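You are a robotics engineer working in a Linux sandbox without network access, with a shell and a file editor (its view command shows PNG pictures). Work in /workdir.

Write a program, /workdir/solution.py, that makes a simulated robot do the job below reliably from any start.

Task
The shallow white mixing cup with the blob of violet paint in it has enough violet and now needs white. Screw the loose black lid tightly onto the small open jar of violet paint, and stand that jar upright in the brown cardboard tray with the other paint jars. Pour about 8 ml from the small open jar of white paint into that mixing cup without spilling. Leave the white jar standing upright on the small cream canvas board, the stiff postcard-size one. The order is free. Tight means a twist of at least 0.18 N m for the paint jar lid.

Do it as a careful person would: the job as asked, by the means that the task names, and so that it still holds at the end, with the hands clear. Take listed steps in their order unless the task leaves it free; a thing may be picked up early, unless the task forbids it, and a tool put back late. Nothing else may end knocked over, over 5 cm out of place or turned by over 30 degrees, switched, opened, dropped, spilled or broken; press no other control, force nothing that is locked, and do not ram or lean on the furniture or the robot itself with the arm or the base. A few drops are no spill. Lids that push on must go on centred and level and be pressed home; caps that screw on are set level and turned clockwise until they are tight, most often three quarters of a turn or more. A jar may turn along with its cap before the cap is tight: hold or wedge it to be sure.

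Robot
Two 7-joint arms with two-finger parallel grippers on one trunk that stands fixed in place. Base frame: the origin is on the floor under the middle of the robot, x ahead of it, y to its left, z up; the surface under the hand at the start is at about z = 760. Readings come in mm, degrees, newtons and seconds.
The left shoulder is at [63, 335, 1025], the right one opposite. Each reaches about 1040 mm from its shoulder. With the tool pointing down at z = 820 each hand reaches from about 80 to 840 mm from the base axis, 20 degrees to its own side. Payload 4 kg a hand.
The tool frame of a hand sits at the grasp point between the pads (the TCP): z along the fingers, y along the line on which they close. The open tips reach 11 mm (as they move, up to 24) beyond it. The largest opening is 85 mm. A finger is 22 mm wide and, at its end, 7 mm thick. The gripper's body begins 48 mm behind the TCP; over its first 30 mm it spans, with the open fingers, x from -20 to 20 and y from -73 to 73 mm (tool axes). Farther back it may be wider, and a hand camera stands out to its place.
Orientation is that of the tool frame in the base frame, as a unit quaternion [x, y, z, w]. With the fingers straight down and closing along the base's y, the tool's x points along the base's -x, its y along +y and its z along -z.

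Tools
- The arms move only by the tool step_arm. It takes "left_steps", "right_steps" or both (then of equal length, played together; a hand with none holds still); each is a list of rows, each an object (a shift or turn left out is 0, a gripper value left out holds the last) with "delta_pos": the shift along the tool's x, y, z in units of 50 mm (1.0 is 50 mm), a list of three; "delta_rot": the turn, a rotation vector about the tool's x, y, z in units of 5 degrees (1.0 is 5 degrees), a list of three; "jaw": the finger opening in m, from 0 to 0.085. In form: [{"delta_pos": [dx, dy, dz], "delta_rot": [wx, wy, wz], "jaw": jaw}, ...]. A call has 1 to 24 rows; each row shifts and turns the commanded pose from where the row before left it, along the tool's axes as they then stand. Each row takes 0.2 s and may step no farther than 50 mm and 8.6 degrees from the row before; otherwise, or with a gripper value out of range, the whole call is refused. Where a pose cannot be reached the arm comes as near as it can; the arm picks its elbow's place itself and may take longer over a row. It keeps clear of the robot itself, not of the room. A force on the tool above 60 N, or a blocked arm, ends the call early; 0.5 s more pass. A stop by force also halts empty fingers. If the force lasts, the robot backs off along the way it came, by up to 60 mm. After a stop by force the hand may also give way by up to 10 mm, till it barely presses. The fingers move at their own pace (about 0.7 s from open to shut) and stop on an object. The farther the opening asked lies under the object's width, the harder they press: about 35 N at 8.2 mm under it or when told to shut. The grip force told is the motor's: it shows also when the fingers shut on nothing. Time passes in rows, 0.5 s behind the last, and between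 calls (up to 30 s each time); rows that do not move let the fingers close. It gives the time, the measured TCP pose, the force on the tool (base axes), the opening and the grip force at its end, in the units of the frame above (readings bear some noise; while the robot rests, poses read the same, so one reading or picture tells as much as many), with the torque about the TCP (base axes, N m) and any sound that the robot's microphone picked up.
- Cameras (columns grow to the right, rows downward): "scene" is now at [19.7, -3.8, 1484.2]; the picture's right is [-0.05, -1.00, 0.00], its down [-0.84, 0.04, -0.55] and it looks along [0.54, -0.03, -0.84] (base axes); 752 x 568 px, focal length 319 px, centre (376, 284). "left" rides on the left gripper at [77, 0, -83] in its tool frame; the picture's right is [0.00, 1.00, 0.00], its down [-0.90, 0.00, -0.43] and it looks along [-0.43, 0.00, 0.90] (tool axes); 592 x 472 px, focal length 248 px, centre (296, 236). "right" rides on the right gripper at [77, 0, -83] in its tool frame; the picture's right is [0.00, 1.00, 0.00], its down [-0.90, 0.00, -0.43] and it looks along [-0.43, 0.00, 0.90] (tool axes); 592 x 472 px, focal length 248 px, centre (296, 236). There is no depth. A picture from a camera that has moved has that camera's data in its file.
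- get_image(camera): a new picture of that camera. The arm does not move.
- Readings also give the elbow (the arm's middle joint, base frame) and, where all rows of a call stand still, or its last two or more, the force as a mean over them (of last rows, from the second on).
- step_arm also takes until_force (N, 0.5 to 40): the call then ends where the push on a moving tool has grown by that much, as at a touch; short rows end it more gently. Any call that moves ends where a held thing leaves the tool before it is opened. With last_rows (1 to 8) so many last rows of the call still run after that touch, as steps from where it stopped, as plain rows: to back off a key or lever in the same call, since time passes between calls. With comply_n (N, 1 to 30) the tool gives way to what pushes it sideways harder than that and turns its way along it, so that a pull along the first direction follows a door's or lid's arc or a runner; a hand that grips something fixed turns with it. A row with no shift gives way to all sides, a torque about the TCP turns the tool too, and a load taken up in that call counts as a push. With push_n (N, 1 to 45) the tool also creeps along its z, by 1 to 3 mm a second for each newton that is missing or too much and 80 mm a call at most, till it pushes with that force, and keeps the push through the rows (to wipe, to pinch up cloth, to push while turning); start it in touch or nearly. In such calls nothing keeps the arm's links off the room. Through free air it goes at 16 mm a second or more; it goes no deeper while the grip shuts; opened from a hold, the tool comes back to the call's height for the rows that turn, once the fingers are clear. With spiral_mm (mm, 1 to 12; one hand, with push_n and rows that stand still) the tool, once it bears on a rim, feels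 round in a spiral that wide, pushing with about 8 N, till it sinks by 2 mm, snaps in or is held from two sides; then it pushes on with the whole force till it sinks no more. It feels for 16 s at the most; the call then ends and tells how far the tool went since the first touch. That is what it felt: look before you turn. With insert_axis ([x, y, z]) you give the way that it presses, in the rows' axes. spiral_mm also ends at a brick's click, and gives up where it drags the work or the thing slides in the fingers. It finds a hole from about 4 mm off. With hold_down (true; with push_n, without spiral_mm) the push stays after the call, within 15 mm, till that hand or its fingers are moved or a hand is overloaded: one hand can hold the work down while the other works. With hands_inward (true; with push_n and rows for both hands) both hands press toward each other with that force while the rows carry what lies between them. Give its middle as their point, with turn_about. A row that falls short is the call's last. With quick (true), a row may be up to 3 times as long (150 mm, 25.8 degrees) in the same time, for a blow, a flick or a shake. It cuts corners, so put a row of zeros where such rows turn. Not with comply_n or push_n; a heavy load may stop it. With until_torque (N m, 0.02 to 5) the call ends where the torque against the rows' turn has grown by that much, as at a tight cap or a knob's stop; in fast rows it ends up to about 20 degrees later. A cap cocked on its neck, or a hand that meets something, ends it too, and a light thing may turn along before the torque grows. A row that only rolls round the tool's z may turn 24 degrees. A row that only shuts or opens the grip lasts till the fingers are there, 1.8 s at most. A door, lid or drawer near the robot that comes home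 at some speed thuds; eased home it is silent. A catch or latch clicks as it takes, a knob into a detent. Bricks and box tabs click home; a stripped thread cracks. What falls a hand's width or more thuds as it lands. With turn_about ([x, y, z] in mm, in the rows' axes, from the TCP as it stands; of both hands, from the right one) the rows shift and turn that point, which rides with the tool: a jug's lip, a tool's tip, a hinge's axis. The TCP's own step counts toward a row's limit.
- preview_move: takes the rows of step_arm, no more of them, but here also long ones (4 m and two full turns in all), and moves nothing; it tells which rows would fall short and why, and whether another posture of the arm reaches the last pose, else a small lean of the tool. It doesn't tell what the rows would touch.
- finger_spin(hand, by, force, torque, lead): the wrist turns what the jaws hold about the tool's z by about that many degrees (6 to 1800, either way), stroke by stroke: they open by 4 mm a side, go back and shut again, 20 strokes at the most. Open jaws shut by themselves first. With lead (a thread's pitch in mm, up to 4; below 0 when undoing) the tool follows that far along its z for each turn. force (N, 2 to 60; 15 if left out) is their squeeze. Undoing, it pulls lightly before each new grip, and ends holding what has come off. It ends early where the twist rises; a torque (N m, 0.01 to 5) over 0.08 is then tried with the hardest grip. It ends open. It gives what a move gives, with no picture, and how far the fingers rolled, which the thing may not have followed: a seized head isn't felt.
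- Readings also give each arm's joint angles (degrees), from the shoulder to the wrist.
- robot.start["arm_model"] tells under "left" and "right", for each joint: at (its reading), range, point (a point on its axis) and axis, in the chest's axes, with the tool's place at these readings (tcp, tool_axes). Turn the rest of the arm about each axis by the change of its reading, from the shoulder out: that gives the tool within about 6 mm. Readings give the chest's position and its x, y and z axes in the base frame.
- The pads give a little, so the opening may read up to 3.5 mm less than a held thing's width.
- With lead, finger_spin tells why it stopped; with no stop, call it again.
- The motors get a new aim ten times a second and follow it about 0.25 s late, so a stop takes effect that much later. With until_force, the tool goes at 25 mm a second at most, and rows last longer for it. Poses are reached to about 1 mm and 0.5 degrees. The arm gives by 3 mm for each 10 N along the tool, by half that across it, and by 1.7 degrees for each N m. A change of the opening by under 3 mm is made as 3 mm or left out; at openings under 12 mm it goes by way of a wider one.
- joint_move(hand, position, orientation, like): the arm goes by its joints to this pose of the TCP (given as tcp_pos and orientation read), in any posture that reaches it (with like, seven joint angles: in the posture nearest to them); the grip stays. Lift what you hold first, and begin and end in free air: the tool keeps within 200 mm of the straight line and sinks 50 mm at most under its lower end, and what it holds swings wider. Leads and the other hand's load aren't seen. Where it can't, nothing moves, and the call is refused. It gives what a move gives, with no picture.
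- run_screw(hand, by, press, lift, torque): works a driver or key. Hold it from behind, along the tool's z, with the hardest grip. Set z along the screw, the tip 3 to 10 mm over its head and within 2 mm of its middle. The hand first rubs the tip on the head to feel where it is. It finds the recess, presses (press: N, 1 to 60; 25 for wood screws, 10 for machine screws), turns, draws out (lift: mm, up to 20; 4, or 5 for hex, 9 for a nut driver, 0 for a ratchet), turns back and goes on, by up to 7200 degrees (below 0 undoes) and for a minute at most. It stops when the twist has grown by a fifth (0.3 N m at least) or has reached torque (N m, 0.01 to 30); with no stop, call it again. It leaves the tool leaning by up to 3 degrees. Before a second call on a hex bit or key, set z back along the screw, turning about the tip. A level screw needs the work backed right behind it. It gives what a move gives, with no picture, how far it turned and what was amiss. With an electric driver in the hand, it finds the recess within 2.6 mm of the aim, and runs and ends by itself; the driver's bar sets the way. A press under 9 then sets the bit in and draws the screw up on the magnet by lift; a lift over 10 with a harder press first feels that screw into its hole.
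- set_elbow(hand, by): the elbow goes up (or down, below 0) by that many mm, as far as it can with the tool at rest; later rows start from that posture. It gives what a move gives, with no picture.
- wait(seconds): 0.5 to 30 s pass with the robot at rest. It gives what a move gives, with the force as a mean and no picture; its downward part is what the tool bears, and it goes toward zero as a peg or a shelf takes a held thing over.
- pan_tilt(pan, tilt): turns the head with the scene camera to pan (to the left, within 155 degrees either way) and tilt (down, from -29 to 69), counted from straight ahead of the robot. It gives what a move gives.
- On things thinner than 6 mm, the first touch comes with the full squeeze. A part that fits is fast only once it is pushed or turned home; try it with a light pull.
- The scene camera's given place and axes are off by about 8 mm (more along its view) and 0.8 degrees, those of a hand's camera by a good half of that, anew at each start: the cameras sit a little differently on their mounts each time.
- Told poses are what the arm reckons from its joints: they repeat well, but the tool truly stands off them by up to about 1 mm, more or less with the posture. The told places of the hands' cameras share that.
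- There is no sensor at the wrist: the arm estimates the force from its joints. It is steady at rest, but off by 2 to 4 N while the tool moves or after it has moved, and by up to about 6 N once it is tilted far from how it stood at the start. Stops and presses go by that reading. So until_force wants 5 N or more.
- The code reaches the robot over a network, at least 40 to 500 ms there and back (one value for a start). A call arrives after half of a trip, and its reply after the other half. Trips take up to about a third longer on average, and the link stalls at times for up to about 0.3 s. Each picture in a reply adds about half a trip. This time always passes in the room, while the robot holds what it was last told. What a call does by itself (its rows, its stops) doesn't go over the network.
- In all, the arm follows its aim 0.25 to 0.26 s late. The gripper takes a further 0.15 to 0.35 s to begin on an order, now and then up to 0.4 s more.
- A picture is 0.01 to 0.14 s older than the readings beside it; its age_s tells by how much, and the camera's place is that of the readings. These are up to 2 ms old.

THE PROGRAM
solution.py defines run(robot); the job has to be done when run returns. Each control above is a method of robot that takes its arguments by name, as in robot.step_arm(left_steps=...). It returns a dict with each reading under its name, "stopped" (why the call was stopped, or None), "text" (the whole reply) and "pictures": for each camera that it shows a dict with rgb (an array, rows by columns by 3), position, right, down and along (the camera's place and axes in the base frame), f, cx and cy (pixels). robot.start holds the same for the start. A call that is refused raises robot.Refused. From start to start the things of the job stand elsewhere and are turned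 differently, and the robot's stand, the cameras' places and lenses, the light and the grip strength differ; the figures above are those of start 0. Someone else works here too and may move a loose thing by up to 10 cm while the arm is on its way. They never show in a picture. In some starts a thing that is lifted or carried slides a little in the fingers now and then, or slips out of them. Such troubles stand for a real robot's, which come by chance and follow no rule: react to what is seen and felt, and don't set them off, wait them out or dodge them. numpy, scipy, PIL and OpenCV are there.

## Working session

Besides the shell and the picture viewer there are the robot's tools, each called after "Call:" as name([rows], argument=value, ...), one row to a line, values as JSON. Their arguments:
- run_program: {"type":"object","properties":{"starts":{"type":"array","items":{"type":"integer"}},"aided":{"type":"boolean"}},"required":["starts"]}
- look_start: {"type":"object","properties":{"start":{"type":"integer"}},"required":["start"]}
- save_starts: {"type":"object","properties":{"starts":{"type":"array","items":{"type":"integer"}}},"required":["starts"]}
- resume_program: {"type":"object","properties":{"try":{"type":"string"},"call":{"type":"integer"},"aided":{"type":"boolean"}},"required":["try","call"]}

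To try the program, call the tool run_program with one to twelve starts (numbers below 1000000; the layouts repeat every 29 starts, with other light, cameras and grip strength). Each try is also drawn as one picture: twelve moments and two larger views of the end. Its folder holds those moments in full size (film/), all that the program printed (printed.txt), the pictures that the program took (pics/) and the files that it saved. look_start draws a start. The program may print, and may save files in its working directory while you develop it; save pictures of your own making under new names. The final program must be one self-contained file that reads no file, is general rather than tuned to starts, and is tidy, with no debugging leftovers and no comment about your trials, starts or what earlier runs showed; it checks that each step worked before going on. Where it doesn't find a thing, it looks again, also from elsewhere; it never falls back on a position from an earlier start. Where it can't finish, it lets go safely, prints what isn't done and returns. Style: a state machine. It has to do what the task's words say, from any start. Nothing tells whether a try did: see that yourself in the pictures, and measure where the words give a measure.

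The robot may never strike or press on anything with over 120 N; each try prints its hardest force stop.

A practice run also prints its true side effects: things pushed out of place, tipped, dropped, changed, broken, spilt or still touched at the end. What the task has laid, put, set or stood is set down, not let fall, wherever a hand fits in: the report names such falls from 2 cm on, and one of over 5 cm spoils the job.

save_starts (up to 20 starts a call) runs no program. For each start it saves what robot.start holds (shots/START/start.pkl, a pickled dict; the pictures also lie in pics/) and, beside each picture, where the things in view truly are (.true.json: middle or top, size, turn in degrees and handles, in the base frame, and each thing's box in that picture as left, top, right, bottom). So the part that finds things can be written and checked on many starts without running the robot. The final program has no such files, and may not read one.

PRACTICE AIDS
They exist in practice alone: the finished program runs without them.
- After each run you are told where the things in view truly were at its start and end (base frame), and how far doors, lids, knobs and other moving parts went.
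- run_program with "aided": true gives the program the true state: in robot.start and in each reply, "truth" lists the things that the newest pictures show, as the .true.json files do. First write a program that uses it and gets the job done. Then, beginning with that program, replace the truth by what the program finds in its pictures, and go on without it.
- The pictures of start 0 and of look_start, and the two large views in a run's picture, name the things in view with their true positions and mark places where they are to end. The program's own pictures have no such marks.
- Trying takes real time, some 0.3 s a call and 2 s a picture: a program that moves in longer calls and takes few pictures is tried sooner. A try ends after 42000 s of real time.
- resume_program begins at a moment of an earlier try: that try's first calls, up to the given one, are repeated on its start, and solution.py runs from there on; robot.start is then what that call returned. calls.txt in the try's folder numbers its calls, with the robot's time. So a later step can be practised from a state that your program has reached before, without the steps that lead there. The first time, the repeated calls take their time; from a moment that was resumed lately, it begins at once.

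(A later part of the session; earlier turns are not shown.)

```bash
cd /workdir && cat src/c_arm.py src/d_plan.py src/e_body.py
```

```text
# ---------------------------------------------------------------------------- kinematics

class Arm:
    """One arm's kinematics, for whole arrays of postures (joint angles in radians)."""

    def __init__(self, start, hand):
        model = start["arm_model"][hand]
        origin, chest = np.array(start["chest position"]), np.array(start["chest axes"])
        self.zero = np.radians(model["at"])
        self.low, self.high = np.radians(model["range"]).T
        self.points = origin + np.array(model["point"]) @ chest
        axes = np.array(model["axis"]) @ chest
        self.axes = axes / length(axes)[:, None]
        self.tcp = origin + np.array(model["tcp"]) @ chest
        self.tool = Rotation.from_matrix((np.array(model["tool_axes"]) @ chest).T).as_matrix()

    def forward(self, posture):
        """The tool's pose, and a point and the axis of each joint."""
        turn = np.broadcast_to(np.eye(3), posture.shape[:-1] + (3, 3))
        shift = np.zeros(posture.shape[:-1] + (3,))
        points, axes = [], []
        for k, (point, axis) in enumerate(zip(self.points, self.axes)):
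            points.append(turn @ point + shift)
            axes.append(turn @ axis)
            angle = (posture[..., k] - self.zero[k])[..., None, None]
            cross = np.cross(np.eye(3), axis)
            turn = turn @ (np.eye(3) + np.sin(angle) * cross + (1 - np.cos(angle)) * cross @ cross)
            shift = points[-1] - turn @ point
        return (turn @ self.tcp + shift, turn @ self.tool), np.stack(points, -2), np.stack(axes, -2)

    def toward(self, posture, pose, free=1.0):
        """One least-motion step toward a pose, as the robot's rows take it."""
        (place, tool), points, axes = self.forward(posture)
        twist = np.cross(tool, pose[1], axis=-2).sum(-1) / 2
        miss = np.concatenate([(pose[0] - place) / 1000, twist], -1)
        rates = np.concatenate([np.cross(axes, (place[:, None] - points) / 1000), axes], -1)
        rates = rates * np.reshape(free, (-1, 1))
        square = np.swapaxes(rates, 1, 2) @ rates + 2e-5 * np.eye(6)
        step = (rates @ np.linalg.solve(square, miss[..., None]))[..., 0]
        return posture + step / np.maximum(abs(step).max(1, keepdims=True) / 0.6, 1)

    def miss(self, posture, pose):
        """How far the tool is from a pose, with a turn counted at a lever of 150 mm."""
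        place, tool = self.forward(posture)[0]
        return length(place - pose[0]) + 150 * length(tool - pose[1]).max(-1)

    def postures(self, pose):
        """Postures with the elbow up that reach each of these poses, and their pose's index."""
        swivels = np.radians([-75, -50, -25, 0, 25, 50, 75])
        index = np.repeat(np.arange(len(pose[0])), len(swivels))
        posture = np.tile(np.radians([0, 35, 0, 90, 0, 50, 0]), (len(index), 1))
        posture[:, 2] = np.tile(swivels, len(pose[0]))
        wrist = pose[0] - WRIST * pose[1][..., 2] - self.points[0]
        posture[:, 0] = -np.radians(azimuth_of(wrist))[index] - 0.7 * posture[:, 2]
        for flipped in (False, True):
            if flipped:
                twin = posture * (1, 1, 1, 1, 1, -1, 1) + (0, 0, 0, 0, np.pi, 0, np.pi)
                posture, index = np.vstack([posture, twin]), np.tile(index, 2)
            aim = pose[0][index], pose[1][index]
            for _ in range(6 if flipped else 26):
                posture = self.toward(posture, aim, free=(1, 1, 0, 1, 1, 1, 1))
        posture = (posture + np.pi) % (2 * np.pi) - np.pi
        good = (self.miss(posture, aim) < 2) & (self.slack(posture) > 5) & (posture[:, 1] > -0.5)
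        return posture[good], index[good]

    def slack(self, posture):
        """Degrees left to the nearest joint limit."""
        return np.degrees(np.minimum(posture - self.low, self.high - posture).min(-1))

    def balls(self, posture):
        """Centres of balls of radius LIMB along the arm, from above the elbow to the gripper."""
        (place, tool), points, _ = self.forward(posture)
        shoulder, elbow, wrist = points[..., 1, :], points[..., 3, :], points[..., 5, :]
        return np.stack([0.3 * shoulder + 0.7 * elbow]
                        + [elbow + share * (wrist - elbow) for share in (0, 0.33, 0.67, 1)]
                        + [place - back * tool[..., 2] for back in (230, 160)], -2)


# ------------------------------------------------------------------------------ planning

CELL = 5.0
CELLS = grid((-100.0, -750.0), (1150.0, 750.0), CELL)
AZIMUTHS = np.arange(-180.0, 180.0, 10.0)
CARRY_HEIGHTS = np.array([15.0, 35.0, 55.0, 75.0, 105.0, 145.0])
TRAVEL_HEIGHT = 190.0
CLUTTER_LEVELS = np.array([14.0, 24.0, 36.0, 50.0, 70.0, 95.0, 125.0])

# The lean it is taken with, the thing's foot in the tool frame, the opening on the way to it.
Grip = namedtuple("Grip", "lean foot opening")
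BARE = Grip(0.0, np.zeros(3), 85.0)
# Ways to work at one place (an array [way, step] of stances), and what speaks against each.
Stop = namedtuple("Stop", "ways costs")
Plan = namedtuple("Plan", "cost grip posture ways heights")


def make_grip(lean, height, depth, opening):
    """A grip whose axis meets the thing's axis at that height, so far beyond the TCP."""
    return Grip(lean, np.array([0, 0, depth]) - height * UP @ tool_axes(0.0, lean), opening)


def tipped(grip, before, after):
    """The grip on a thing tipped forward by a right angle; its middle is so high before, after."""
    middle = grip.foot + before * UP @ tool_axes(0.0, grip.lean)
    return Grip(grip.lean - 90, middle - after * UP @ tool_axes(0.0, grip.lean - 90), grip.opening)


def stances(xy, height, azimuth, lean):
    x, y = np.moveaxis(np.asarray(xy, float)[..., :2], -1, 0)
    return np.stack(np.broadcast_arrays(x, y, height, azimuth, lean), -1)


def raised(stance, by):
    return stance + np.multiply.outer(by, (0, 0, 1, 0, 0))


def pose_of(stance, grip):
    axes = tool_axes(stance[..., 3], stance[..., 4])
    return stance[..., :3] + TABLE * UP - axes @ grip.foot, axes


def stance_of(pose, grip):
    place, axes = pose
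    azimuth = azimuth_of(axes[:, 1]) + 90
    lean = np.degrees(np.arctan2(axes[:, 2] @ heading(azimuth), -axes[2, 2]))
    return np.r_[place + axes @ grip.foot - TABLE * UP, azimuth, lean]


def hovering(stance, grip):
    """The stance above and behind this one from which the arm may travel freely."""
    rise = np.maximum(TABLE + TRAVEL_HEIGHT - pose_of(stance, grip)[0][..., 2], 0)
    above = raised(stance, rise)
    back = 0.4 * rise * np.sin(np.radians(stance[..., 4]))
    above[..., :3] -= back[..., None] * heading(stance[..., 3])
    return above


def around(spots, height, leans, costs=0.0):
    """A stop at any of these spots, from any side, with one lean or several in turn."""
    ways = stances(np.reshape(spots, (-1, 1, 1, 2)), height, AZIMUTHS[:, None], np.ravel(leans))
    costs = np.broadcast_to(np.reshape(costs, (-1, 1)), ways.shape[:2])
    return Stop(ways.reshape(-1, *ways.shape[2:]), costs.ravel())


def low_over(spots, grip):
    """A stop as low as may be over one spot, or over a spot for each azimuth."""
    ways = stances(spots, CARRY_HEIGHTS[:4, None], AZIMUTHS, grip.lean).reshape(-1, 1, 5)
    return Stop(ways, ways[:, 0, 2] / 60)


def lookout(target, grip):
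    """A stop from which the hand's camera sees the target beyond the fingers."""
    return low_over(target[:2] - 140 * heading(AZIMUTHS)[:, :2], grip)


def hand_balls(opening):
    """Balls (x, y, z, radius) in the tool frame that fill the hand and the wrist."""
    tip, half = tip_depth(opening), opening / 2
    side = np.array([(6, half + 4, tip - 6, 6), (-6, half + 4, tip - 6, 6),
                     (4, half + 6, tip - 20, 8), (-4, half + 6, tip - 20, 8),
                     (0, half + 10, tip - 38, 13),
                     (0, half + 18, tip - 56, 18), (0, 50, -68, 22), (-34, 18, -92, 20)])
    middle = [(0, 0, -66, 22), (0, 0, -112, 48), (77, 0, -88, 26)]
    middle += [(0, 0, -back, LIMB - 4) for back in (160, 210, 260, WRIST)]
    return np.vstack([side, side * (1, -1, 1, 1), middle])


def load_balls(kind, grip):
    """The same for a thing in the hand."""
    up = UP @ tool_axes(0.0, grip.lean)
    radius, top = ROUND[kind][:, 0].max(), ROUND[kind][-1, 1]
    rim = heading(np.arange(0.0, 360.0, 60.0)) @ tool_axes(0.0, grip.lean) * (radius - 6)
    balls = np.c_[grip.foot + rim + 5 * up, np.full(len(rim), 6.0)]
    return np.vstack([balls, np.r_[grip.foot + max(top - 14, 5) * up, min(radius, top / 2)]])


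def penalty(margin, enough):
    """Nothing for enough margin, ever more for less, and infinite for next to none."""
    share = np.clip(margin / enough, 0.01, 1)
    return np.where(share > 0.1, 1 / share - 1, np.inf)


def cheapest(costs, traits):
    """Indices, by rising cost, of the best possible choice among those with like traits."""
    order = np.argsort(costs, kind="stable")[:np.isfinite(costs).sum()]
    return order[np.sort(np.unique(np.rint(traits[order]), axis=0, return_index=True)[1])]


def cell_of(xy):
    """Index into arrays like CELLS of the cells that these points lie in."""
    index = np.rint((xy[..., :2] - CELLS[0, 0]) / CELL).astype(int)
    return tuple(np.moveaxis(np.clip(index, 0, np.array(CELLS.shape[:2]) - 1), -1, 0))


def edge_height(views, region, plain):
    """The first level at which a broad thing's edge no longer hides the plain table behind it."""
    edge = CELLS[region & ~ndimage.binary_erosion(region)]
    for height in CLUTTER_LEVELS:
        bare = []
        for view in views:
            foot = view.behind(edge, height)
            telling = plain[cell_of(foot)] & (view.share("seen", foot) > 0.99)
            bare += list(view.share("bare", foot)[telling & (view.grain(foot) < 3.2)])
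        if len(bare) > 10 and np.mean(bare) > 0.6:
            break
    return height


def clutter_heights(views, known):
    """Heights of the things that play no part in the job, and where there is paper.

    A thing may stand wherever no view shows bare table. That tells little of how high a
    broad thing is, so sheets and shallow tubs are judged by their edges.
    """
    def shown(colour, height=0.0):
        return np.max([view.share(colour, CELLS, height) for view in views], 0) > 0.6

    bare = shown("bare")
    top = np.zeros(bare.shape, np.uint8)
    outline_cells = np.argwhere(opened(bare, 5))[:, ::-1].astype(np.int32)
    if len(outline_cells):
        cv2.fillConvexPoly(top, cv2.convexHull(outline_cells), 1)
    covered = ~grown(top == 0, 7) & ~bare
    pale = covered & grown(shown("pale"), 11)
    broad = opened(pale, 95 / CELL)
    broad = grown(broad, 60 / CELL) & pale
    for kind, place in known.items():
        covered &= beyond_edge(kind, place, CELLS) > 10
    solid = ndimage.binary_opening(covered, np.ones((2, 2)))
    heights = np.zeros(bare.shape)
    for height in CLUTTER_LEVELS:
        heights[solid] = height
        solid &= ~shown("bare", height)
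    regions, count = ndimage.label(broad & covered)
    for region in regions == np.arange(1, count + 1)[:, None, None]:
        height = edge_height(views, region, ~grown(~bare, 3))
        heights[region] = np.minimum(heights[region], height + 8 if height > 14 else 0)
    return heights, broad & (heights == 0)


class Room:
    """Distances to everything that stands on or about the table."""

    def __init__(self, heights):
        x, y = np.moveaxis(CELLS, -1, 0)
        heights = np.where((x > 660) & (abs(y) > 360) | (x > 1080), 450.0, heights)
        heights[np.hypot(x, y) < 50] = 800.0
        heights[np.hypot(x - 60, abs(y) - 330) < 55] = 320.0
        levels = np.arange(81, dtype=np.float32)[:, None, None] ** 2 / 8
        self.field = np.full((len(levels),) + heights.shape, np.inf, np.float32)
        for height in np.unique(heights[heights > 0]):
            lower = (heights < height).astype(np.uint8)
            aside = CELL * cv2.distanceTransform(lower, cv2.DIST_L2, 5)
            above = np.maximum(levels - np.float32(height), 0)
            np.minimum(self.field, np.maximum(aside - 2, 0) ** 2 + above ** 2, out=self.field)
        self.field = np.sqrt(self.field)

    def distance(self, points):
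        level = np.sqrt(8 * np.maximum(points[..., 2:] - TABLE, 0))
        index = np.concatenate([level, (points[..., :2] - CELLS[0, 0]) / CELL], -1)
        index = np.clip(np.rint(index).astype(int), 0, np.array(self.field.shape) - 1)
        return self.field[index[..., 0], index[..., 1], index[..., 2]]

    def clearance(self, pose, balls):
        centres = pose[0][..., None, :] + balls[:, :3] @ np.swapaxes(pose[1], -1, -2)
        return (self.distance(centres) - balls[:, 3]).min(-1)


class Planner:
    """Chooses, for one arm, from which side to work at each stop and in which posture."""

    def __init__(self, arm, posture, room, other_arm):
        self.arm, self.posture, self.room, self.other_arm = arm, posture, room, other_arm

    def arm_margins(self, postures):
        """Slack of the joints, and room around the limbs."""
        balls = self.arm.balls(postures)
        to_room = np.minimum(self.room.distance(balls), balls[..., 2] - TABLE)[:, :4].min(1)
        to_other = length(balls[:, :, None] - self.other_arm).min((1, 2)) - LIMB
        return np.stack([self.arm.slack(postures), np.minimum(to_room, to_other) - LIMB], 1)

    def follow(self, postures, path, grip):
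        """Where these postures end after their paths [path, step], and the cost of that."""
        margins, swing = self.arm_margins(postures), 0.0
        for first, last in zip(np.moveaxis(path, 1, 0), np.moveaxis(path, 1, 0)[1:]):
            steps = int(np.ceil(abs((last - first) / (45, 45, 45, 12, 12)).max()))
            for step in range(1, steps + 1):
                pose = pose_of(first + (last - first) * step / steps, grip)
                before, postures = postures, self.arm.toward(self.arm.toward(postures, pose), pose)
                swing = swing + (abs(postures - before).max(1)) ** 2
                margins = np.minimum(margins, self.arm_margins(postures))
                margins[self.arm.miss(postures, pose) > 10] = 0
        return postures, penalty(margins - (4, 0), (22, 70)).sum(1) + 0.3 * swing

    def entry_cost(self, postures):
        """Cost of going to these postures by the joints."""
        margin = np.inf
        for share in np.linspace(0.15, 1, 8):
            between = self.posture + share * (postures - self.posture)
            hand = self.room.clearance(self.arm.forward(between)[0], hand_balls(85.0))
            margin = np.minimum(margin, np.minimum(hand, self.arm_margins(between)[:, 1]))
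        return np.minimum(penalty(margin, 50), 8) + 0.1 * abs(postures - self.posture).sum(1)

    def crossing(self, start, end, grip, balls):
        """The best height to carry at between these stances, and its cost."""
        line = start[:, None] + (end - start)[:, None] * np.linspace(0, 1, 24)[:, None]
        heights = np.maximum(CARRY_HEIGHTS[:, None], np.maximum(start[:, 2], end[:, 2]))
        line[..., 2] = 0
        place, axes = pose_of(line, grip)
        room = [self.room.clearance((place + h[:, None, None] * UP, axes), balls) for h in heights]
        costs = penalty(np.min(room, 2), 18) + heights / 80
        return np.take_along_axis(heights, costs.argmin(0)[None], 0)[0], costs.min(0)

    def plan(self, stops, grip, load=None, start=None):
        """The cheapest way through the stops, or None.

        From a start stance the hand goes on as it stands; else it comes in by its joints.
        """
        balls = hand_balls(grip.opening)
        if load:
            balls = np.vstack([balls, load_balls(load, grip)])
        postures, ends, costs = self.posture[None], start, np.zeros(1)
        entries, trails = [None], [[]]
        for stop in stops:
            pose = pose_of(stop.ways, grip)
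            own = stop.costs + penalty(self.room.clearance(pose, balls).min(1), 18)
            reach = length(pose[0] - WRIST * pose[1][..., 2] - self.arm.points[1])
            own = own + penalty(np.minimum(reach - 255, 742 - reach).min(1), 40)
            usable = cheapest(own, stop.ways[:, 0, 3:4])
            if not len(usable):
                return None
            ways, own = stop.ways[usable], own[usable]
            if ends is None:
                above = hovering(ways[:, 0], grip)
                postures, way = self.arm.postures(pose_of(above, grip))
                entries, trails = list(postures), [[]] * len(way)
                parent, heights = np.arange(len(way)), above[way, 2]
                costs, path = self.entry_cost(postures), np.hstack([above[way, None], ways[way]])
            else:
                parent, way = np.indices((len(costs), len(ways))).reshape(2, -1)
                first, work = np.reshape(ends, (-1, 5))[parent], ways[way]
                work[..., 3] += 360 * np.round((first[:, 3] - work[:, 0, 3]) / 360)[:, None]
                heights, crossing = self.crossing(first, work[:, 0], grip, balls)
                turn = abs(work[:, 0, 3] - first[:, 3])
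                costs = costs[parent] + crossing + np.where(turn < 160, turn / 200, np.inf)
                corners = [first, raised(first, heights - first[:, 2]),
                           raised(work[:, 0], heights - work[:, 0, 2])]
                path = np.hstack([np.stack(corners, 1), work])
            if not len(way):
                return None
            postures, strain = self.follow(postures[parent], path, grip)
            costs = costs + own[way] + strain
            best = cheapest(costs, np.c_[ways[way, 0, 3] / 20, postures[:, 4::2] / 1.5])[:90]
            if not len(best):
                return None
            entries = [entries[parent[k]] for k in best]
            trails = [trails[parent[k]] + [(ways[way[k]], heights[k])] for k in best]
            postures, ends, costs = postures[best], path[best, -1], costs[best]
        return Plan(costs[0], grip, entries[0], *zip(*trails[0]))


# ----------------------------------------------------------------------------- the robot

def gripper_blocks(opening):
    """Corner points, in the tool frame, of blocks that cover the gripper."""
    def block(x, y, z):
        return np.array(np.meshgrid(x, y, z)).reshape(3, -1).T

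    tip, half = tip_depth(opening), opening / 2
    side = [block((-12.5, 12.5), (half - 1, half + 14), (tip + 1, tip - 40)),
            np.vstack([block((-20, 20), (half, half + 33), (tip - 38, tip - 50)),
                       block((-20, 20), (8, 70), (-56,))])]
    return side + [b * (1, -1, 1) for b in side] + [block((-20, 14), (-40, 40), (-47, -60))]


class Body:
    """The robot's controls in terms of stances, and what each hand holds."""

    def __init__(self, robot):
        self.robot = robot
        self.state = robot.start
        self.arms = {hand: Arm(robot.start, hand) for hand in HANDS}
        self.grip = dict.fromkeys(HANDS, BARE)
        self.holds = dict.fromkeys(HANDS)
        self.load_seen = dict.fromkeys(HANDS)
        self.told_mount = {}
        for hand in HANDS:
            place, axes = self.pose(hand)
            camera = told_camera(robot.start["pictures"][hand])
            self.told_mount[hand] = (camera[0] - place) @ axes, axes.T @ camera[1]
        self.mount = dict(self.told_mount)

    def call(self, control, **arguments):
        try:
            reply = getattr(self.robot, control)(**arguments)
        except self.robot.Refused as refusal:
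            raise Setback(f"{control} was refused: {refusal}") from refusal
        if "left_tcp_pos" in reply:
            self.state = reply
        return reply

    def reading(self, hand, name):
        return np.array(self.state[f"{hand}_{name}"], float)

    def pose(self, hand):
        axes = Rotation.from_quat(self.reading(hand, "orientation")).as_matrix()
        return self.reading(hand, "tcp_pos"), axes

    def posture(self, hand):
        return np.radians(self.reading(hand, "joint angles"))

    def stance(self, hand):
        return stance_of(self.pose(hand), self.grip[hand])

    def width(self, hand):
        return float(self.reading(hand, "gripper_width"))

    def play(self, hand, rows, **options):
        """Run rows; True if the stop that the options ask for ended them."""
        for first in range(0, len(rows), 24):
            stopped = self.call("step_arm", **{f"{hand}_steps": rows[first:first + 24]},
                                **options)["stopped"]
            if self.holds[hand] and self.width(hand) < 21:
                kind, self.holds[hand] = self.holds[hand], None
                raise Setback(f"the {NAMES[kind]} slipped out of the {hand} hand")
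            if stopped and not options:
                raise Setback(f"the {hand} hand was stopped: {stopped}")
            if stopped:
                return True
        return False

    def rows(self, hand, path, pace, turn):
        """Rows that take the grip's foot along straight lines through these stances."""
        grip, (place, axes) = self.grip[hand], self.pose(hand)
        rows = []
        for stance in np.reshape(path, (-1, 5)):
            end_place, end_axes = pose_of(stance, grip)
            foot, first_axes = place + axes @ grip.foot, axes
            shift, spin = end_place + end_axes @ grip.foot - foot, turn_between(axes, end_axes)
            count = int(max(length(shift) / pace, np.degrees(length(spin)) / turn)) + 1
            for step in range(1, count + 1):
                next_axes = turned(spin * step / count) @ first_axes
                next_place = foot + shift * step / count - next_axes @ grip.foot
                rows.append({"delta_pos": ((next_place - place) @ axes / 50).tolist(),
                             "delta_rot": (np.degrees(spin / count) @ axes / 5).tolist()})
                place, axes = next_place, next_axes
        return rows

    def move(self, hand, path, pace=36.0, turn=7.0, **options):
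        """Go through the stances; True if a touch that the options ask for ended it."""
        if self.play(hand, self.rows(hand, path, pace, turn), **options):
            return True
        if length(self.stance(hand)[:3] - np.reshape(path, (-1, 5))[-1, :3]) > 14:
            raise Setback(f"the {hand} hand fell short of its aim")
        return False

    def touch(self, hand, stance, pace):
        """Go down toward a stance; True if the hand or its load met something on the way."""
        stopped = self.play(hand, self.rows(hand, stance, pace, 5.0), until_force=7.0)
        return stopped or self.stance(hand)[2] > stance[2] + 3.5

    def settle(self, hand, stance, within=0.6):
        """Go to a stance, and correct what is left once the arm is at rest."""
        self.play(hand, self.rows(hand, stance, 20.0, 5.0) + [{}])
        for _ in range(3):
            if length(self.stance(hand)[:3] - stance[:3]) < within:
                break
            self.play(hand, self.rows(hand, stance, 20.0, 5.0) + [{}])

    def set_opening(self, hand, opening):
        self.play(hand, [{"jaw": min(opening, BARE.opening) / 1000}, {}])

    def let_go(self, hand, opening):
        self.holds[hand] = None
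        self.set_opening(hand, opening)

    def withdraw(self, hand):
        """Rise clear of what stands between the fingers, and on to the height for travel."""
        stance, grip = self.stance(hand), self.grip[hand]
        if self.pose(hand)[0][2] < TABLE + TRAVEL_HEIGHT - 20:
            clear = raised(stance, np.clip(TABLE + 90 - self.pose(hand)[0][2], 0, 45))
            self.play(hand, self.rows(hand, clear, 15.0, 5.0))
            self.play(hand, self.rows(hand, hovering(clear, grip), 36.0, 7.0))

    def enter(self, hand, plan):
        """Go by the joints to where the plan begins."""
        self.grip[hand] = plan.grip
        place, axes = pose_of(hovering(plan.ways[0][0], plan.grip), plan.grip)
        reply = self.call("joint_move", hand=hand, position=place.tolist(),
                          orientation=Rotation.from_matrix(axes).as_quat().tolist(),
                          like=np.degrees(plan.posture).tolist())
        if reply["stopped"]:
            raise Setback(f"the {hand} arm was stopped: {reply['stopped']}")

    def photograph(self, hand):
        """A picture from a hand's camera, the tool's pose at that time, and what hides things."""
        picture = self.call("get_image", camera=hand)["pictures"][hand]
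        camera, mount = told_camera(picture), self.told_mount[hand]
        axes = camera[1] @ mount[1].T
        pose = camera[0] - axes @ mount[0], axes
        hidden = [pose[0] + block @ axes.T for block in gripper_blocks(self.width(hand))]
        if self.holds[hand]:
            grip, corners = self.grip[hand], ROUND[self.holds[hand]]
            rim = heading(np.arange(0.0, 360.0, 30.0)) * (corners[:, 0].max() + 3)
            solid = np.vstack([rim, rim + (corners[-1, 1] + 2) * UP]) @ tool_axes(0.0, grip.lean)
            hidden.append(pose[0] + (grip.foot + solid) @ axes.T)
        place, axes = self.pose(OTHER[hand])
        blocks = gripper_blocks(self.width(OTHER[hand]))
        blocks.append(np.array(np.meshgrid((-45, 45), (-65, 65), (-56, -350))).reshape(3, -1).T)
        return picture, pose, hidden + [place + block @ axes.T for block in blocks]

    def view(self, hand, photo=None):
        picture, (place, axes), hidden = photo or self.photograph(hand)
        mount = self.mount[hand]
        return View(picture, (place + axes @ mount[0], axes @ mount[1]), hidden)

    def view_of_load(self, hand):
        """A view with nothing masked out, and the tool's pose in it."""
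        picture, pose, _ = self.photograph(hand)
        return self.view(hand, (picture, pose, [])), pose

    def shift_foot(self, hand, shift):
        """Note that the held thing's foot lies so far (base axes) from where it was thought."""
        grip = self.grip[hand]
        self.grip[hand] = grip._replace(foot=grip.foot + shift @ self.pose(hand)[1])

    def note_grip(self, hand):
        self.load_seen[hand] = self.view_of_load(hand)

    def check_grip(self, hand):
        """Make sure that a jar in the hand sits as it did when it was last seen."""
        kind, grip, before = self.holds[hand], self.grip[hand], self.load_seen[hand]
        if kind in ("lid", "upturned"):
            return
        self.note_grip(hand)
        by_neck = self.width(hand) < 27
        sunk = 30.0 if by_neck else sinking(before, self.load_seen[hand], kind, grip)
        if sunk > 7:
            self.shift_foot(hand, -np.clip(self.stance(hand)[2], 0, sunk) * UP)
            raise Setback(f"the {NAMES[kind]} has slid in the {hand} hand")
```

```bash
cd /workdir && sed -n 1,330p src/f_job.py
```

```text
# ------------------------------------------------------------------------------- the job

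HOLD_GRIP = make_grip(66.0, 14.8, 17.5, 50.0)
SHIFT_GRIPS = [make_grip(45.0, 19.0, 13.5, 50.0), make_grip(60.0, 18.0, 13.5, 50.0)]
LID_GRIP = make_grip(0.0, 0.0, tip_depth(29.0) + 2.5, 45.0)
LID_SIDE_GRIP = make_grip(55.0, 15.8, 14.4, 45.0)
LID_EDGE_GRIP = make_grip(55.0, 14.5, 19.3, 38.0)
STOW_GRIPS = [make_grip(45.0, 26.0, 15.0, 44.0), make_grip(52.0, 30.0, 15.0, 44.0),
              make_grip(58.0, 39.0, 16.5, 44.0)]
POUR_GRIPS = [make_grip(62.0, 18.0, 13.5, 50.0), make_grip(52.0, 18.0, 13.5, 50.0)]
FLOORS = {"tray": 2.0, "board": 4.0}

SURVEY = np.array([(377, 200, 287, 180, 0), (540, 230, 270, 90, 0), (730, 150, 250, 0, 22)], float)
SURVEY_SHIFTS = np.array([(0, 0, 0, 0, 0), (40, -40, -30, -20, 0), (-20, 70, 20, 15, 0)], float)
SPOTS = grid((340, -200), (640, 260), 20.0).reshape(-1, 2)  # where a thing may be set aside
PARKING = np.array([380.0, 500.0])
MIRROR = {"left": np.ones(5), "right": np.array([1, -1, 1, -1, 1.0])}

CAPPING_REACH = 675.0  # how far from its shoulder the left hand works fingers-down
OVER_MOUTH = 96.0  # height of the lid from which the jar's mouth shows beside it
STROKE = 56.0  # the turn of one stroke on the lid; more would meet the hand that holds the jar
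STROKE_TIPS = 35.0  # height of the fingertips in these strokes
STOP_TORQUE = 0.42  # N m; well over what is asked, since the reading is noisy
FIRM_TWIST = 0.24  # N m; what counts as tight where the fingers slip before that stop
LEAST_TURN = 180.0  # a lid that sticks sooner sits cocked

WANTED_ML = 8.0
LIP = (12.0, 38.0)  # ahead of the jar's foot, and above it
VIEW_TILT = 60.0  # nothing runs out yet, and the camera sees the cup's whole floor
# Dips of a jar with the usual fill: the ml poured in all after each, its tilt, and its seconds.
DIPS = np.array([(3.35, 78, 2), (5.35, 86, 2), (6.9, 94, 2), (8.2, 102, 2), (8.7, 110, 2),
                 (9.3, 112, 8)])
CRISP_ML = 4.5  # a larger pool has a film round it, and may measure more than it is

STEPS = {"tight": "screwing the lid tight", "stowed": "standing the violet jar in the tray",
         "poured": "pouring 8 ml of white paint", "placed": "standing the white jar on the board"}
MOST_SETBACKS = 7  # for each of the two jars


def pouring(cup, azimuth, tilt, grip):
    """Stances that keep the tilted jar's lip over the middle of the cup."""
    sin, cos = np.sin(np.radians(tilt)), np.cos(np.radians(tilt))
    forward = 5.0 - LIP[0] * cos - LIP[1] * sin
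    height = 48.0 + LIP[0] * sin - cos * np.where(cos < 0, LIP[1], 5.0)
    spot = cup + heading(azimuth)[..., :2] * forward[..., None]
    return stances(spot, height, azimuth, grip.lean - tilt)


class Job:
    """The state machine: each state is a method that gives the next state."""

    def __init__(self, robot):
        self.body = Body(robot)
        self.known = {}
        self.clutter = np.zeros(CELLS.shape[:2])
        self.paper = np.zeros(CELLS.shape[:2], bool)
        self.tray_jars = np.zeros((0, 2))
        self.other_jars = np.inf
        self.done = set()
        self.part = "violet"
        self.setbacks = Counter()
        self.surveys = 0
        self.hand = None
        self.holder_azimuth = 0.0
        self.lid_turn = 0.0
        self.must_shift = False
        self.dipped = 0.0
        self.surplus = 0.0

    def run(self):
        state = self.survey
        while state:
            try:
                state = state()
            except (Setback, ValueError) as setback:
                print(f"Setback: {setback}.")
                self.setbacks[self.part] += 1
                left = 3 * MOST_SETBACKS - sum(self.setbacks.values())
                state = self.recover if left > 0 else self.finish if left == 0 else None
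        self.report()

    def report(self):
        missing = [text for step, text in STEPS.items() if step not in self.done]
        print("Not done: " + ", ".join(missing) + "." if missing else "The job is done.")

    # What the program knows of the table.

    def heights(self, without=()):
        heights = self.clutter.copy()

        def stamp(region, height):
            heights[region] = np.maximum(heights[region], height)

        for kind, place in self.known.items():
            if kind in without:
                continue
            beyond = beyond_edge(kind, place, CELLS)
            if kind == "tray":
                stamp(abs(beyond + 2) < 4, BOXES[kind][2])
                for lid in place[:2] + self.tray_jars @ box_axes(place):
                    stamp(length(CELLS - lid) < 15, 42.0)
            else:
                stamp(beyond < 1, BOXES[kind][2] if kind in BOXES else ROUND[kind][-1, 1])
        return heights

    def planner(self, hand, without=()):
        body, other = self.body, OTHER[hand]
        heights = self.heights(without)
        place, axes = body.pose(other)
        if body.holds[other]:
            for ball in hand_balls(body.width(other)):
                centre = place + axes @ ball[:3]
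                under = length(CELLS - centre[:2]) < ball[3]
                top = 20 * np.ceil((centre[2] + ball[3] - TABLE) / 20)
                heights[under] = np.maximum(heights[under], top)
        limbs = np.vstack([body.arms[other].balls(body.posture(other)), place - 50 * axes[:, 2]])
        return Planner(body.arms[hand], body.posture(hand), Room(heights), limbs)

    def choose(self, hands, kind, grips, stops_for):
        """The best hand and plan to take a thing up and go on through the stops for its grip."""
        options = []
        for hand in hands:
            planner = self.planner(hand, without=[kind, "board"])
            for grip in grips:
                stops = [around(self.known[kind], 0.0, grip.lean)] + stops_for(grip)
                plan = planner.plan(stops, grip, kind)
                options += [(hand, plan)] if plan else []
                if plan and plan.cost < 3:
                    break
        if not options:
            raise Setback(f"there is no clear way to handle the {NAMES[kind]}")
        return min(options, key=lambda option: option[1].cost)

    def onward(self, hand, stops):
        """The best plan for a hand to go on with what it holds."""
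        body, kind = self.body, self.body.holds[hand]
        planner = self.planner(hand, without=[kind, "board"])
        plan = planner.plan(stops, body.grip[hand], kind, body.stance(hand))
        if not plan:
            raise Setback(f"there is no clear way on with the {NAMES[kind]}")
        return plan

    def sight(self, view, target=None):
        """Look for a thing once more; True if it, or another thing in view, has been moved."""
        moved = False
        for kind, before in self.known.items():
            footprint = CELLS[beyond_edge(kind, before, CELLS) < -7]
            gone = view.share("bare", footprint).mean() > (0.06 if kind in BOXES else 0.4)
            if kind in self.body.holds.values() or not (gone or kind == target):
                continue
            place = find([view], kind, self.known, before, 135.0)
            if place is None:
                raise Setback(f"the {NAMES[kind]} is not where it was")
            place[2:] -= 180 * np.round((place[2:] - before[2:]) / 180)
            far = length(place[:2] - before[:2]) + 1.5 * length(place[2:] - before[2:]) > 12
            if far or kind in ROUND:
                self.known[kind] = place
            moved |= far
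        return moved

    def spot_costs(self, kind, near):
        """What speaks against setting a thing aside on each of the spots."""
        room = Room(self.heights(without=[kind])).distance(at_height(SPOTS, 0))
        on_paper = grown(self.paper, 9)[cell_of(SPOTS)]
        return penalty(room - 16, 45) + length(SPOTS - near[:2]) / 200 + on_paper

    # Moves that several states share.

    def go_near(self, hand, stance, leeway):
        """Take the empty hand to a stance, give or take that azimuth; False if it can't go."""
        turns = np.arange(-leeway, leeway + 1, 15.0)
        ways = stance + np.outer(turns, (0, 0, 0, 1, 0))
        plan = self.planner(hand).plan([Stop(ways[:, None], abs(turns) / leeway)], BARE)
        if plan:
            self.body.enter(hand, plan)
        return bool(plan)

    def park(self, hand):
        """Take a hand out of the other one's way."""
        body, spot = self.body, PARKING * MIRROR[hand][:2]
        body.withdraw(hand)
        if length(body.pose(hand)[0][:2] - spot) > 20:
            self.go_near(hand, stances(spot, 270.0, body.stance(hand)[3], 0.0), 180.0)

    def take(self, hand, kind, plan):
        """Grip a thing as planned; False if it has been moved and needs a new plan."""
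        body, aim = self.body, plan.ways[0][0].copy()
        over = ROUND[kind][-1, 1] + 8
        body.enter(hand, plan)
        body.set_opening(hand, plan.grip.opening)
        for _ in range(2):
            if self.sight(body.view(hand), kind):
                body.withdraw(hand)
                return False
            aim[:2] = self.known[kind]
            body.settle(hand, raised(aim, over), 1.0)
        if body.touch(hand, aim, 5.0) and body.stance(hand)[2] > 3.5:
            raise Setback(f"the fingers met something beside the {NAMES[kind]}")
        body.settle(hand, aim)
        self.close_on(hand, kind)
        return True

    def close_on(self, hand, kind):
        self.body.set_opening(hand, 0.0)
        if not 27 < self.body.width(hand) < 34:
            raise Setback(f"the fingers did not get hold of the {NAMES[kind]}")
        self.body.holds[hand] = kind
        self.body.note_grip(hand)

    def carry(self, hand, stance, height):
        """Take what the hand holds up to that height, and across to above the stance."""
        body, here = self.body, self.body.stance(hand)
        if height > here[2] + 2:
            body.move(hand, raised(here, height - here[2]), pace=12.0)
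            body.check_grip(hand)
        body.move(hand, raised(stance, height - stance[2]), pace=24.0, turn=6.0)
        body.check_grip(hand)

    def lower(self, hand, stance, leeway=25.0):
        """Lower what the hand holds until it stands, up to the leeway sooner if it has slid."""
        body, kind = self.body, self.body.holds[hand]
        body.settle(hand, raised(stance, body.stance(hand)[2] - stance[2]), 1.5)
        high = body.stance(hand)[2] > stance[2] + 18
        touched = (high and body.touch(hand, raised(stance, 12), 4.0)
                   or body.touch(hand, raised(stance, -12), 1.5))
        if not touched or body.stance(hand)[2] > stance[2] + leeway:
            self.clutter[length(CELLS - stance[:2]) < 15] = CLUTTER_LEVELS[2]
            raise Setback(f"the {NAMES[kind]} did not come to stand where it should")

    def put(self, hand, stance, leeway=25.0):
        """Set down what the hand holds, and leave it."""
        body = self.body
        self.lower(hand, stance, leeway)
        self.known[body.holds[hand]] = body.stance(hand)[:2]
        body.let_go(hand, body.grip[hand].opening)
        body.withdraw(hand)

    def deliver(self, hand, target, stop_for):
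        """Carry what the hand holds over a target, following that if it is moved; the way on."""
        grip = self.body.grip[hand]
        for _ in range(4):
            plan = self.onward(hand, [lookout(self.known[target], grip), stop_for(grip)])
            planned_for = self.known[target]
            self.carry(hand, plan.ways[0][0], plan.heights[0])
            if self.sight(self.body.view(hand), target):
                continue
            way = plan.ways[1] + np.r_[self.known[target][:2] - planned_for[:2], 0, 0, 0]
            self.carry(hand, way[0], plan.heights[1])
            if not self.sight(self.body.view(hand)):
                return way
        raise Setback(f"the {NAMES[target]} does not stay in its place")

    # States: looking, deciding, and starting afresh.

    def survey(self):
        """Photograph the table with each hand in turn, from other places each time."""
        body, views = self.body, []
        for hand in HANDS:
            body.withdraw(hand)
            body.set_opening(hand, BARE.opening)
        for hand in HANDS:
            self.park(OTHER[hand])
            poses = (SURVEY + SURVEY_SHIFTS[self.surveys % len(SURVEY_SHIFTS)]) * MIRROR[hand]
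            photos = [body.photograph(hand) for pose in poses if self.go_near(hand, pose, 15.0)]
            if not self.surveys:
                pictures = [body.robot.start["pictures"][hand]] + [photo[0] for photo in photos]
                body.mount[hand] = calibrate_mount(pictures, body.told_mount[hand])
            views += [body.view(hand, photo) for photo in photos]
        self.surveys += 1
        if not views:
            raise Setback("the arms cannot look over the table")
        self.take_stock(views)
        return self.decide

    def take_stock(self, views):
        """Find the things of the job, and see whether a jar already stands where it is to end."""
        known, before = {}, self.known
        for kind in ("tray", "cup", "board", "violet", "white", "capped", "lid", "upturned"):
            uncapped = "tight" not in self.done and "capped" not in known
            wanted = {"violet": uncapped, "lid": uncapped,
                      "upturned": uncapped and "lid" not in known,
                      "capped": "violet" not in known and "stowed" not in self.done}
            place = find(views, kind, known) if wanted.get(kind, True) else None
            if place is not None:
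                known[kind] = place
        self.known = known
        self.clutter, self.paper = clutter_heights(views, known)
        if "tray" in known:
            self.tray_jars = jars_in_tray(views, known["tray"])
            one_more = "capped" not in known and len(self.tray_jars) > self.other_jars
            if "tight" not in self.done:
                self.other_jars = len(self.tray_jars)
            elif one_more or "capped" in before and self.in_tray(self.tray_jars, before["capped"]):
                self.done.add("stowed")
        if "dipped" in self.done and self.on_board():
            self.done.add("placed")

    def in_tray(self, jars, spot):
        """Whether one of these jars in the tray stands on that spot of the table."""
        tray = self.known["tray"]
        return np.any(length(tray[:2] + jars @ box_axes(tray) - spot) < 12)

    def on_board(self):
        return ({"white", "board"} <= set(self.known)
                and beyond_edge("board", self.known["board"], self.known["white"]) < -22)

    def decide(self):
        """Go on with the first part of the job that is not done and not given up."""
        if "stowed" not in self.done and self.setbacks["violet"] < MOST_SETBACKS:
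            self.part = "violet"
            if "tight" in self.done:
                state, needs = self.take_capped, ["capped", "tray"]
            elif "capped" in self.known:
                state, needs = self.hold_jar, ["tray"]
            elif "upturned" in self.known:
                state, needs = self.turn_lid_over, []
            else:
                state, needs = self.bring_lid_near, ["violet", "lid", "tray"]
        elif "placed" not in self.done and self.setbacks["white"] < MOST_SETBACKS:
            self.part = "white"
            state, needs = self.take_white, ["white", "board"]
            needs += [] if "dipped" in self.done else ["cup"]
        else:
            return self.finish
        for kind in needs:
                raise Setback(f"the {NAMES[kind]} is not to be seen")
        return state

    def set_aside(self, hand):
```

```bash
cd /workdir && sed -n 331,660p src/f_job.py
```

```text
        """Set down what the hand holds: right below if there is room, else on a free spot."""
        body, kind, grip = self.body, self.body.holds[hand], self.body.grip[hand]
        here = body.stance(hand)
        level = stances(here, here[2], here[3], grip.lean)
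        if abs(here[4] - grip.lean) > 5:
            body.move(hand, level, turn=6.0)
        below = raised(level, -here[2])
        planner = self.planner(hand, without=[kind])
        if not planner.plan([Stop(below[None, None], np.zeros(1))], grip, kind, level):
            plan = self.onward(hand, [around(SPOTS, 0.0, grip.lean, self.spot_costs(kind, here))])
            below = plan.ways[0][0]
            body.move(hand, [raised(s, plan.heights[0] - s[2]) for s in (level, below)], 20.0, 6.0)
        self.put(hand, below, 22.0)

    def recover(self):
        """Put down what is held, clear the hands, and look again."""
        body = self.body
        for hand in HANDS:
            if body.holds[hand] and body.stance(hand)[2] > 2.5:
                self.set_aside(hand)
            body.let_go(hand, max(body.width(hand), 44.0))
            body.withdraw(hand)
        return self.survey

    def finish(self):
        """Leave the hands clear; what one still holds is lowered until it meets something."""
        body = self.body
        for hand in HANDS:
            if body.holds[hand]:
                here = body.stance(hand)
                body.touch(hand, stances(here, -12.0, here[3], body.grip[hand].lean), 2.0)
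                body.let_go(hand, body.grip[hand].opening)
            body.withdraw(hand)

    # States: the lid and the violet jar.

    def spare_reach(self, spots):
        """How much farther than these spots the left hand could work on the lid."""
        return CAPPING_REACH - length(spots - self.body.arms["left"].points[1, :2])

    def move_lid(self, kind, leans):
        """Take the lid from the side to where the left hand reaches well; the hand and stance."""
        costs = self.spot_costs(kind, self.known[kind]) + penalty(self.spare_reach(SPOTS) - 30, 40)
        if "violet" in self.known:
            costs = costs + penalty(length(SPOTS - self.known["violet"]), 160)
        for hand in HANDS:
            self.park(hand)
        while True:
            hand, plan = self.choose(HANDS, kind, [LID_SIDE_GRIP],
                                     lambda _: [around(SPOTS, 0.0, leans, costs)])
            if self.take(hand, kind, plan):
                self.carry(hand, plan.ways[1][0], plan.heights[1])
                return hand, plan.ways[1][0]

    def bring_lid_near(self):
        """Move the lid if the left hand cannot take it from above where it lies."""
        self.park("right")
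        plan = self.planner("left", ["lid"]).plan([around(self.known["lid"], 0.0, 0.0)], LID_GRIP)
        if not plan or plan.cost > 5:
            self.put(*self.move_lid("lid", [LID_SIDE_GRIP.lean]))
        return self.hold_jar

    def turn_lid_over(self):
        """Tip the upturned lid onto its edge, take it anew, and tip it onto its open side."""
        body, lean, (radius, thick) = self.body, LID_SIDE_GRIP.lean, LID.max(0)
        hand, stance = self.move_lid("upturned", [lean, lean - 90])
        tipped_stance = stance - (0, 0, 0, 0, 90)
        body.move(hand, raised(stance, 20))
        body.grip[hand] = tipped(LID_SIDE_GRIP, thick / 2, radius)
        body.move(hand, raised(tipped_stance, 15))
        self.lower(hand, tipped_stance - (0, 0, 0, 0, 4))
        stance[:2] = body.stance(hand)[:2]
        body.let_go(hand, LID_EDGE_GRIP.opening)
        body.move(hand, raised(tipped_stance, 12), pace=6.0)
        body.grip[hand] = LID_EDGE_GRIP
        body.move(hand, raised(stance, 12))
        body.settle(hand, stance)
        self.close_on(hand, "lid")
        body.move(hand, raised(stance, 15), pace=8.0)
        body.grip[hand] = tipped(LID_EDGE_GRIP, radius, thick / 2)
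        body.move(hand, raised(tipped_stance, 20))
        del self.known["upturned"]
        self.put(hand, tipped_stance)
        self.sight(body.view(hand), "lid")
        return self.decide

    def hold_costs(self, spots, room):
        """What speaks against holding the jar at each of these spots while it is capped."""
        pose = pose_of(stances(spots[:, None], 0.0, AZIMUTHS[17:31], HOLD_GRIP.lean), HOLD_GRIP)
        reach = length(pose[0] - WRIST * pose[1][..., 2] - self.body.arms["right"].points[1])
        costs = (penalty(room.clearance(pose, hand_balls(HOLD_GRIP.opening)), 18)
                 + penalty(np.minimum(reach - 290, 720 - reach), 40)).min(1)
        return np.where(self.spare_reach(spots) > 0, costs, np.inf)

    def hold_jar(self):
        kind = "capped" if "capped" in self.known else "violet"
        self.park("left")
        planner = self.planner("right", without=[kind])
        stop = around(self.known[kind], 0.0, HOLD_GRIP.lean)
        sideways = np.where(abs(AZIMUTHS - 55) < 75, 0.0, np.inf)
        plan = planner.plan([stop._replace(costs=sideways)], HOLD_GRIP)
        cramped = self.hold_costs(self.known[kind][None], planner.room)[0] > 1
        if self.must_shift or cramped or not plan:
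            return self.shift_jar
        if not self.take("right", kind, plan):
            return self.hold_jar
        self.holder_azimuth = plan.ways[0][0, 3]
        return self.take_lid if kind == "violet" else self.reach_for_lid

    def shift_jar(self):
        """Stand the jar where both hands have room to work on it."""
        kind = "capped" if "capped" in self.known else "violet"
        costs = (self.spot_costs(kind, self.known[kind])
                 + self.hold_costs(SPOTS, Room(self.heights(without=[kind])))
                 + penalty(self.spare_reach(SPOTS), 30)
                 + penalty(length(SPOTS - self.known[kind]), 40))
        _, plan = self.choose(["right"], kind, SHIFT_GRIPS,
                              lambda grip: [around(SPOTS, 0.0, grip.lean, costs)])
        if self.take("right", kind, plan):
            self.carry("right", plan.ways[1][0], plan.heights[1])
            self.put("right", plan.ways[1][0])
            self.must_shift = False
        return self.hold_jar

    def stroke_stop(self, height):
        azimuths = self.holder_azimuth + np.array([0.5, -0.5]) * STROKE
        return Stop(stances(self.body.stance("right"), height, azimuths, 0.0)[None], np.zeros(1))

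    def take_lid(self):
        """Take the lid from above, and bring it low over the table to the jar."""
        body, jar = self.body, self.known["violet"]
        beside = jar + 70 * heading(azimuth_of(self.known["lid"] - jar))[:2]
        self.must_shift = True
        _, plan = self.choose(["left"], "lid", [LID_GRIP],
                              lambda grip: [low_over(beside, grip), self.stroke_stop(OVER_MOUTH)])
        self.must_shift = False
        if not self.take("left", "lid", plan):
            return self.take_lid
        body.shift_foot("left", -body.stance("left")[2] * UP)
        for way, height in zip(plan.ways[1:], plan.heights[1:]):
            self.carry("left", way[0], height)
        return self.seat_lid

    def seat_lid(self):
        """Line the lid up with the jar's mouth by eye, and feel it home over the neck."""
        body, rim = self.body, JAR[-1, 1]
        for _ in range(6):
            above = self.stroke_stop(OVER_MOUTH).ways[0, 0]
            body.settle("left", above)
            view, (place, axes) = body.view_of_load("left")
            foot = place + axes @ body.grip["left"].foot
            body.shift_foot("left", np.r_[lid_in_hand(view, foot, axes) - foot[:2], 0])
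            aim = stances(mouth_of_jar(view, above[:2]), rim, above[3], 0.0)
            body.settle("left", raised(aim, 7), 0.5)
            body.touch("left", raised(aim, -6), 1.0)
            first = body.stance("left")
            body.play("left", [{}, {}], push_n=8.0, spiral_mm=4.0)
            here = body.stance("left")
            if here[2] < max(first[2] - 3.5, rim - 4.3) and length(here[:2] - aim[:2]) < 6:
                self.lid_turn = 0.0
                return self.screw_lid
            body.shift_foot("left", np.clip(rim - first[2], -6, 4) * UP)
            body.move("left", raised(body.stance("left"), 12), pace=5.0)
        raise Setback("the lid does not go over the jar's neck")

    def reach_for_lid(self):
        """Bring the left hand to a lid that is on the jar but not known to be tight."""
        body = self.body
        plan = self.planner("left").plan([self.stroke_stop(OVER_MOUTH)], LID_GRIP)
        if not plan:
            self.must_shift = True
            raise Setback("the left hand cannot get at the lid")
        body.enter("left", plan)
        body.set_opening("left", LID_GRIP.opening)
        aim = self.stroke_stop(STROKE_TIPS - 4).ways[0, 0]
        body.settle("left", raised(aim, 20))
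        if body.touch("left", aim, 3.0):
            raise Setback("the fingers met something beside the lid")
        body.set_opening("left", 0.0)
        return self.screw_lid

    def twist(self):
        """The torque about the vertical between the two hands."""
        left, right = (self.body.reading(hand, "ft_torque")[2] for hand in HANDS)
        return (left - right) / 2

    def stroke(self, centre, turn, **options):
        """Turn the lid clockwise by so much and let it go; True if that met a firm twist."""
        body = self.body
        if body.width("left") > 34:
            start = stances(centre, STROKE_TIPS, self.holder_azimuth + turn / 2, 0.0)
            body.settle("left", start, 1.2)
            body.set_opening("left", 0.0)
        if not 27 < body.width("left") < 32:
            raise Setback("the fingers have lost the lid")
        start = body.stance("left")
        rows = body.rows("left", start - (0, 0, 0, turn, 0), 20.0, 4.1)
        stopped = body.play("left", rows, **options)
        self.lid_turn += (start[3] - body.stance("left")[3] + 180) % 360 - 180
        body.call("wait", seconds=0.5)
        loaded, gripped = self.twist(), body.width("left") > 27
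        body.set_opening("left", 38.0)
        return gripped and (stopped or loaded - self.twist() > FIRM_TWIST)

    def screw_lid(self):
        """Turn the lid stroke by stroke until three strokes running end against a firm twist."""
        body, grip, centre = self.body, self.body.grip["left"], self.body.stance("left")
        body.holds["left"] = None
        self.known.pop("lid", None)
        body.grip["left"] = grip._replace(foot=np.r_[grip.foot[:2], tip_depth(29.0)])
        firm = [self.stroke(centre, STROKE, until_torque=STOP_TORQUE, push_n=5.0)]
        while sum(firm[-3:]) < 3:
            if len(firm) == 20:
                raise Setback("the lid does not get tight")
            firm.append(self.stroke(centre, STROKE, until_torque=STOP_TORQUE))
        if self.lid_turn < LEAST_TURN:
            while self.lid_turn > -STROKE / 2:
                self.stroke(centre, -STROKE)
            raise Setback("the lid sat cocked and has been turned back")
        self.done.add("tight")
        self.known.pop("violet", None)
        self.known["capped"] = body.stance("right")[:2]
        body.withdraw("left")
        body.let_go("right", HOLD_GRIP.opening)
        body.withdraw("right")
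        return self.decide

    def tray_stop(self, grip):
        tray = self.known["tray"]
        spots = grid(tray[:2] - 110, tray[:2] + 110, 5.0).reshape(-1, 2)
        spots = spots[beyond_edge("tray", tray, spots) < -18]
        room = Room(self.heights(without=["capped"])).distance(at_height(spots, 5))
        return around(spots, FLOORS["tray"], grip.lean, penalty(room - 15.5, 25))

    def take_capped(self):
        for hand in HANDS:
            self.park(hand)
        self.hand, plan = self.choose(HANDS, "capped", STOW_GRIPS, lambda grip: [
            lookout(self.known["tray"], grip), self.tray_stop(grip)])
        return self.stow_capped if self.take(self.hand, "capped", plan) else self.take_capped

    def stow_capped(self):
        self.put(self.hand, self.deliver(self.hand, "tray", self.tray_stop)[0], 12.0)
        jars = jars_in_tray([self.body.view(self.hand)], self.known["tray"])
        if not self.in_tray(jars, self.known["capped"]):
            raise Setback("the violet jar is not seen standing in the tray")
        tray, spot = self.known["tray"], self.known.pop("capped")
        self.tray_jars = np.vstack([self.tray_jars, (spot - tray[:2]) @ box_axes(tray).T])
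        self.done.add("stowed")
        return self.decide

    # States: the white jar.

    def cup_stop(self, grip):
        """A stop beside the cup that rises, tips the jar over the cup, and comes back."""
        cup, heights = self.known["cup"], CARRY_HEIGHTS[:3, None]
        beside = cup - 74 * heading(AZIMUTHS)[:, :2]
        ways = np.zeros((len(heights), len(AZIMUTHS), 5, 5))
        ways[:, :, 0] = stances(beside, heights, AZIMUTHS, grip.lean)
        ways[:, :, 1] = stances(beside, 50.0, AZIMUTHS, grip.lean - 15)
        ways[:, :, 2:] = pouring(cup, AZIMUTHS[:, None], np.array([VIEW_TILT, 90.0, 112.0]), grip)
        ways = ways.reshape(-1, 5, 5)
        return Stop(np.hstack([ways, ways[:, -2::-1]]), ways[:, 0, 2] / 60)

    def board_stop(self, grip):
        return around(self.known["board"][:2], FLOORS["board"], grip.lean)

    def take_white(self):
        for hand in HANDS:
            self.park(hand)

        def stops(grip):
            to_board = [lookout(self.known["board"], grip), self.board_stop(grip)]
            if "dipped" in self.done:
                return to_board
            return [lookout(self.known["cup"], grip), self.cup_stop(grip)] + to_board

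        self.hand, plan = self.choose(HANDS, "white", POUR_GRIPS, stops)
        if not self.take(self.hand, "white", plan):
            return self.take_white
        return self.place_white if "dipped" in self.done else self.pour

    def pour(self):
        """Dip the jar ever deeper; the pool tells how much more or less than usual runs out."""
        body, hand = self.body, self.hand
        way = self.deliver(hand, "cup", self.cup_stop)

        def tilted(tilt):
            return pouring(self.known["cup"], way[0, 3], np.array(tilt), body.grip[hand])

        body.move(hand, way[1:3], 15.0, 6.0)
        view = body.view(hand)
        for usual in DIPS[:, 0]:
            usual = min(usual, WANTED_ML - self.surplus)
            if usual < self.dipped + 0.25:
                continue
            if self.sight(view):
                raise Setback("something has been moved during the pour")
            tilt, seconds = (np.interp(usual, DIPS[:, 0], column) for column in DIPS.T[1:])
            body.play(hand, body.rows(hand, tilted(tilt), 15.0, 5.0) + [{}] * int(5 * seconds))
            self.dipped = usual
            body.move(hand, tilted(VIEW_TILT), 15.0, 5.0)
            body.call("wait", seconds=1.0)
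            view = body.view(hand)
            seen = pool_volume(view, self.known["cup"])
            if seen < max(CRISP_ML, usual + self.surplus - 1.5):
                self.surplus = seen - usual
        self.done.add("dipped")
        if abs(self.dipped + self.surplus - WANTED_ML) < 1:
            self.done.add("poured")
        body.move(hand, way[-2], 15.0, 6.0)
        body.touch(hand, way[-1], 6.0)
        body.note_grip(hand)
        return self.place_white

    def place_white(self):
        self.put(self.hand, self.deliver(self.hand, "board", self.board_stop)[0])
        self.sight(self.body.view(self.hand), "white")
        if not self.on_board():
            raise Setback("the white jar is not seen standing on the board")
        self.done.add("placed")
        return self.decide


def run(robot):
    Job(robot).run()
```

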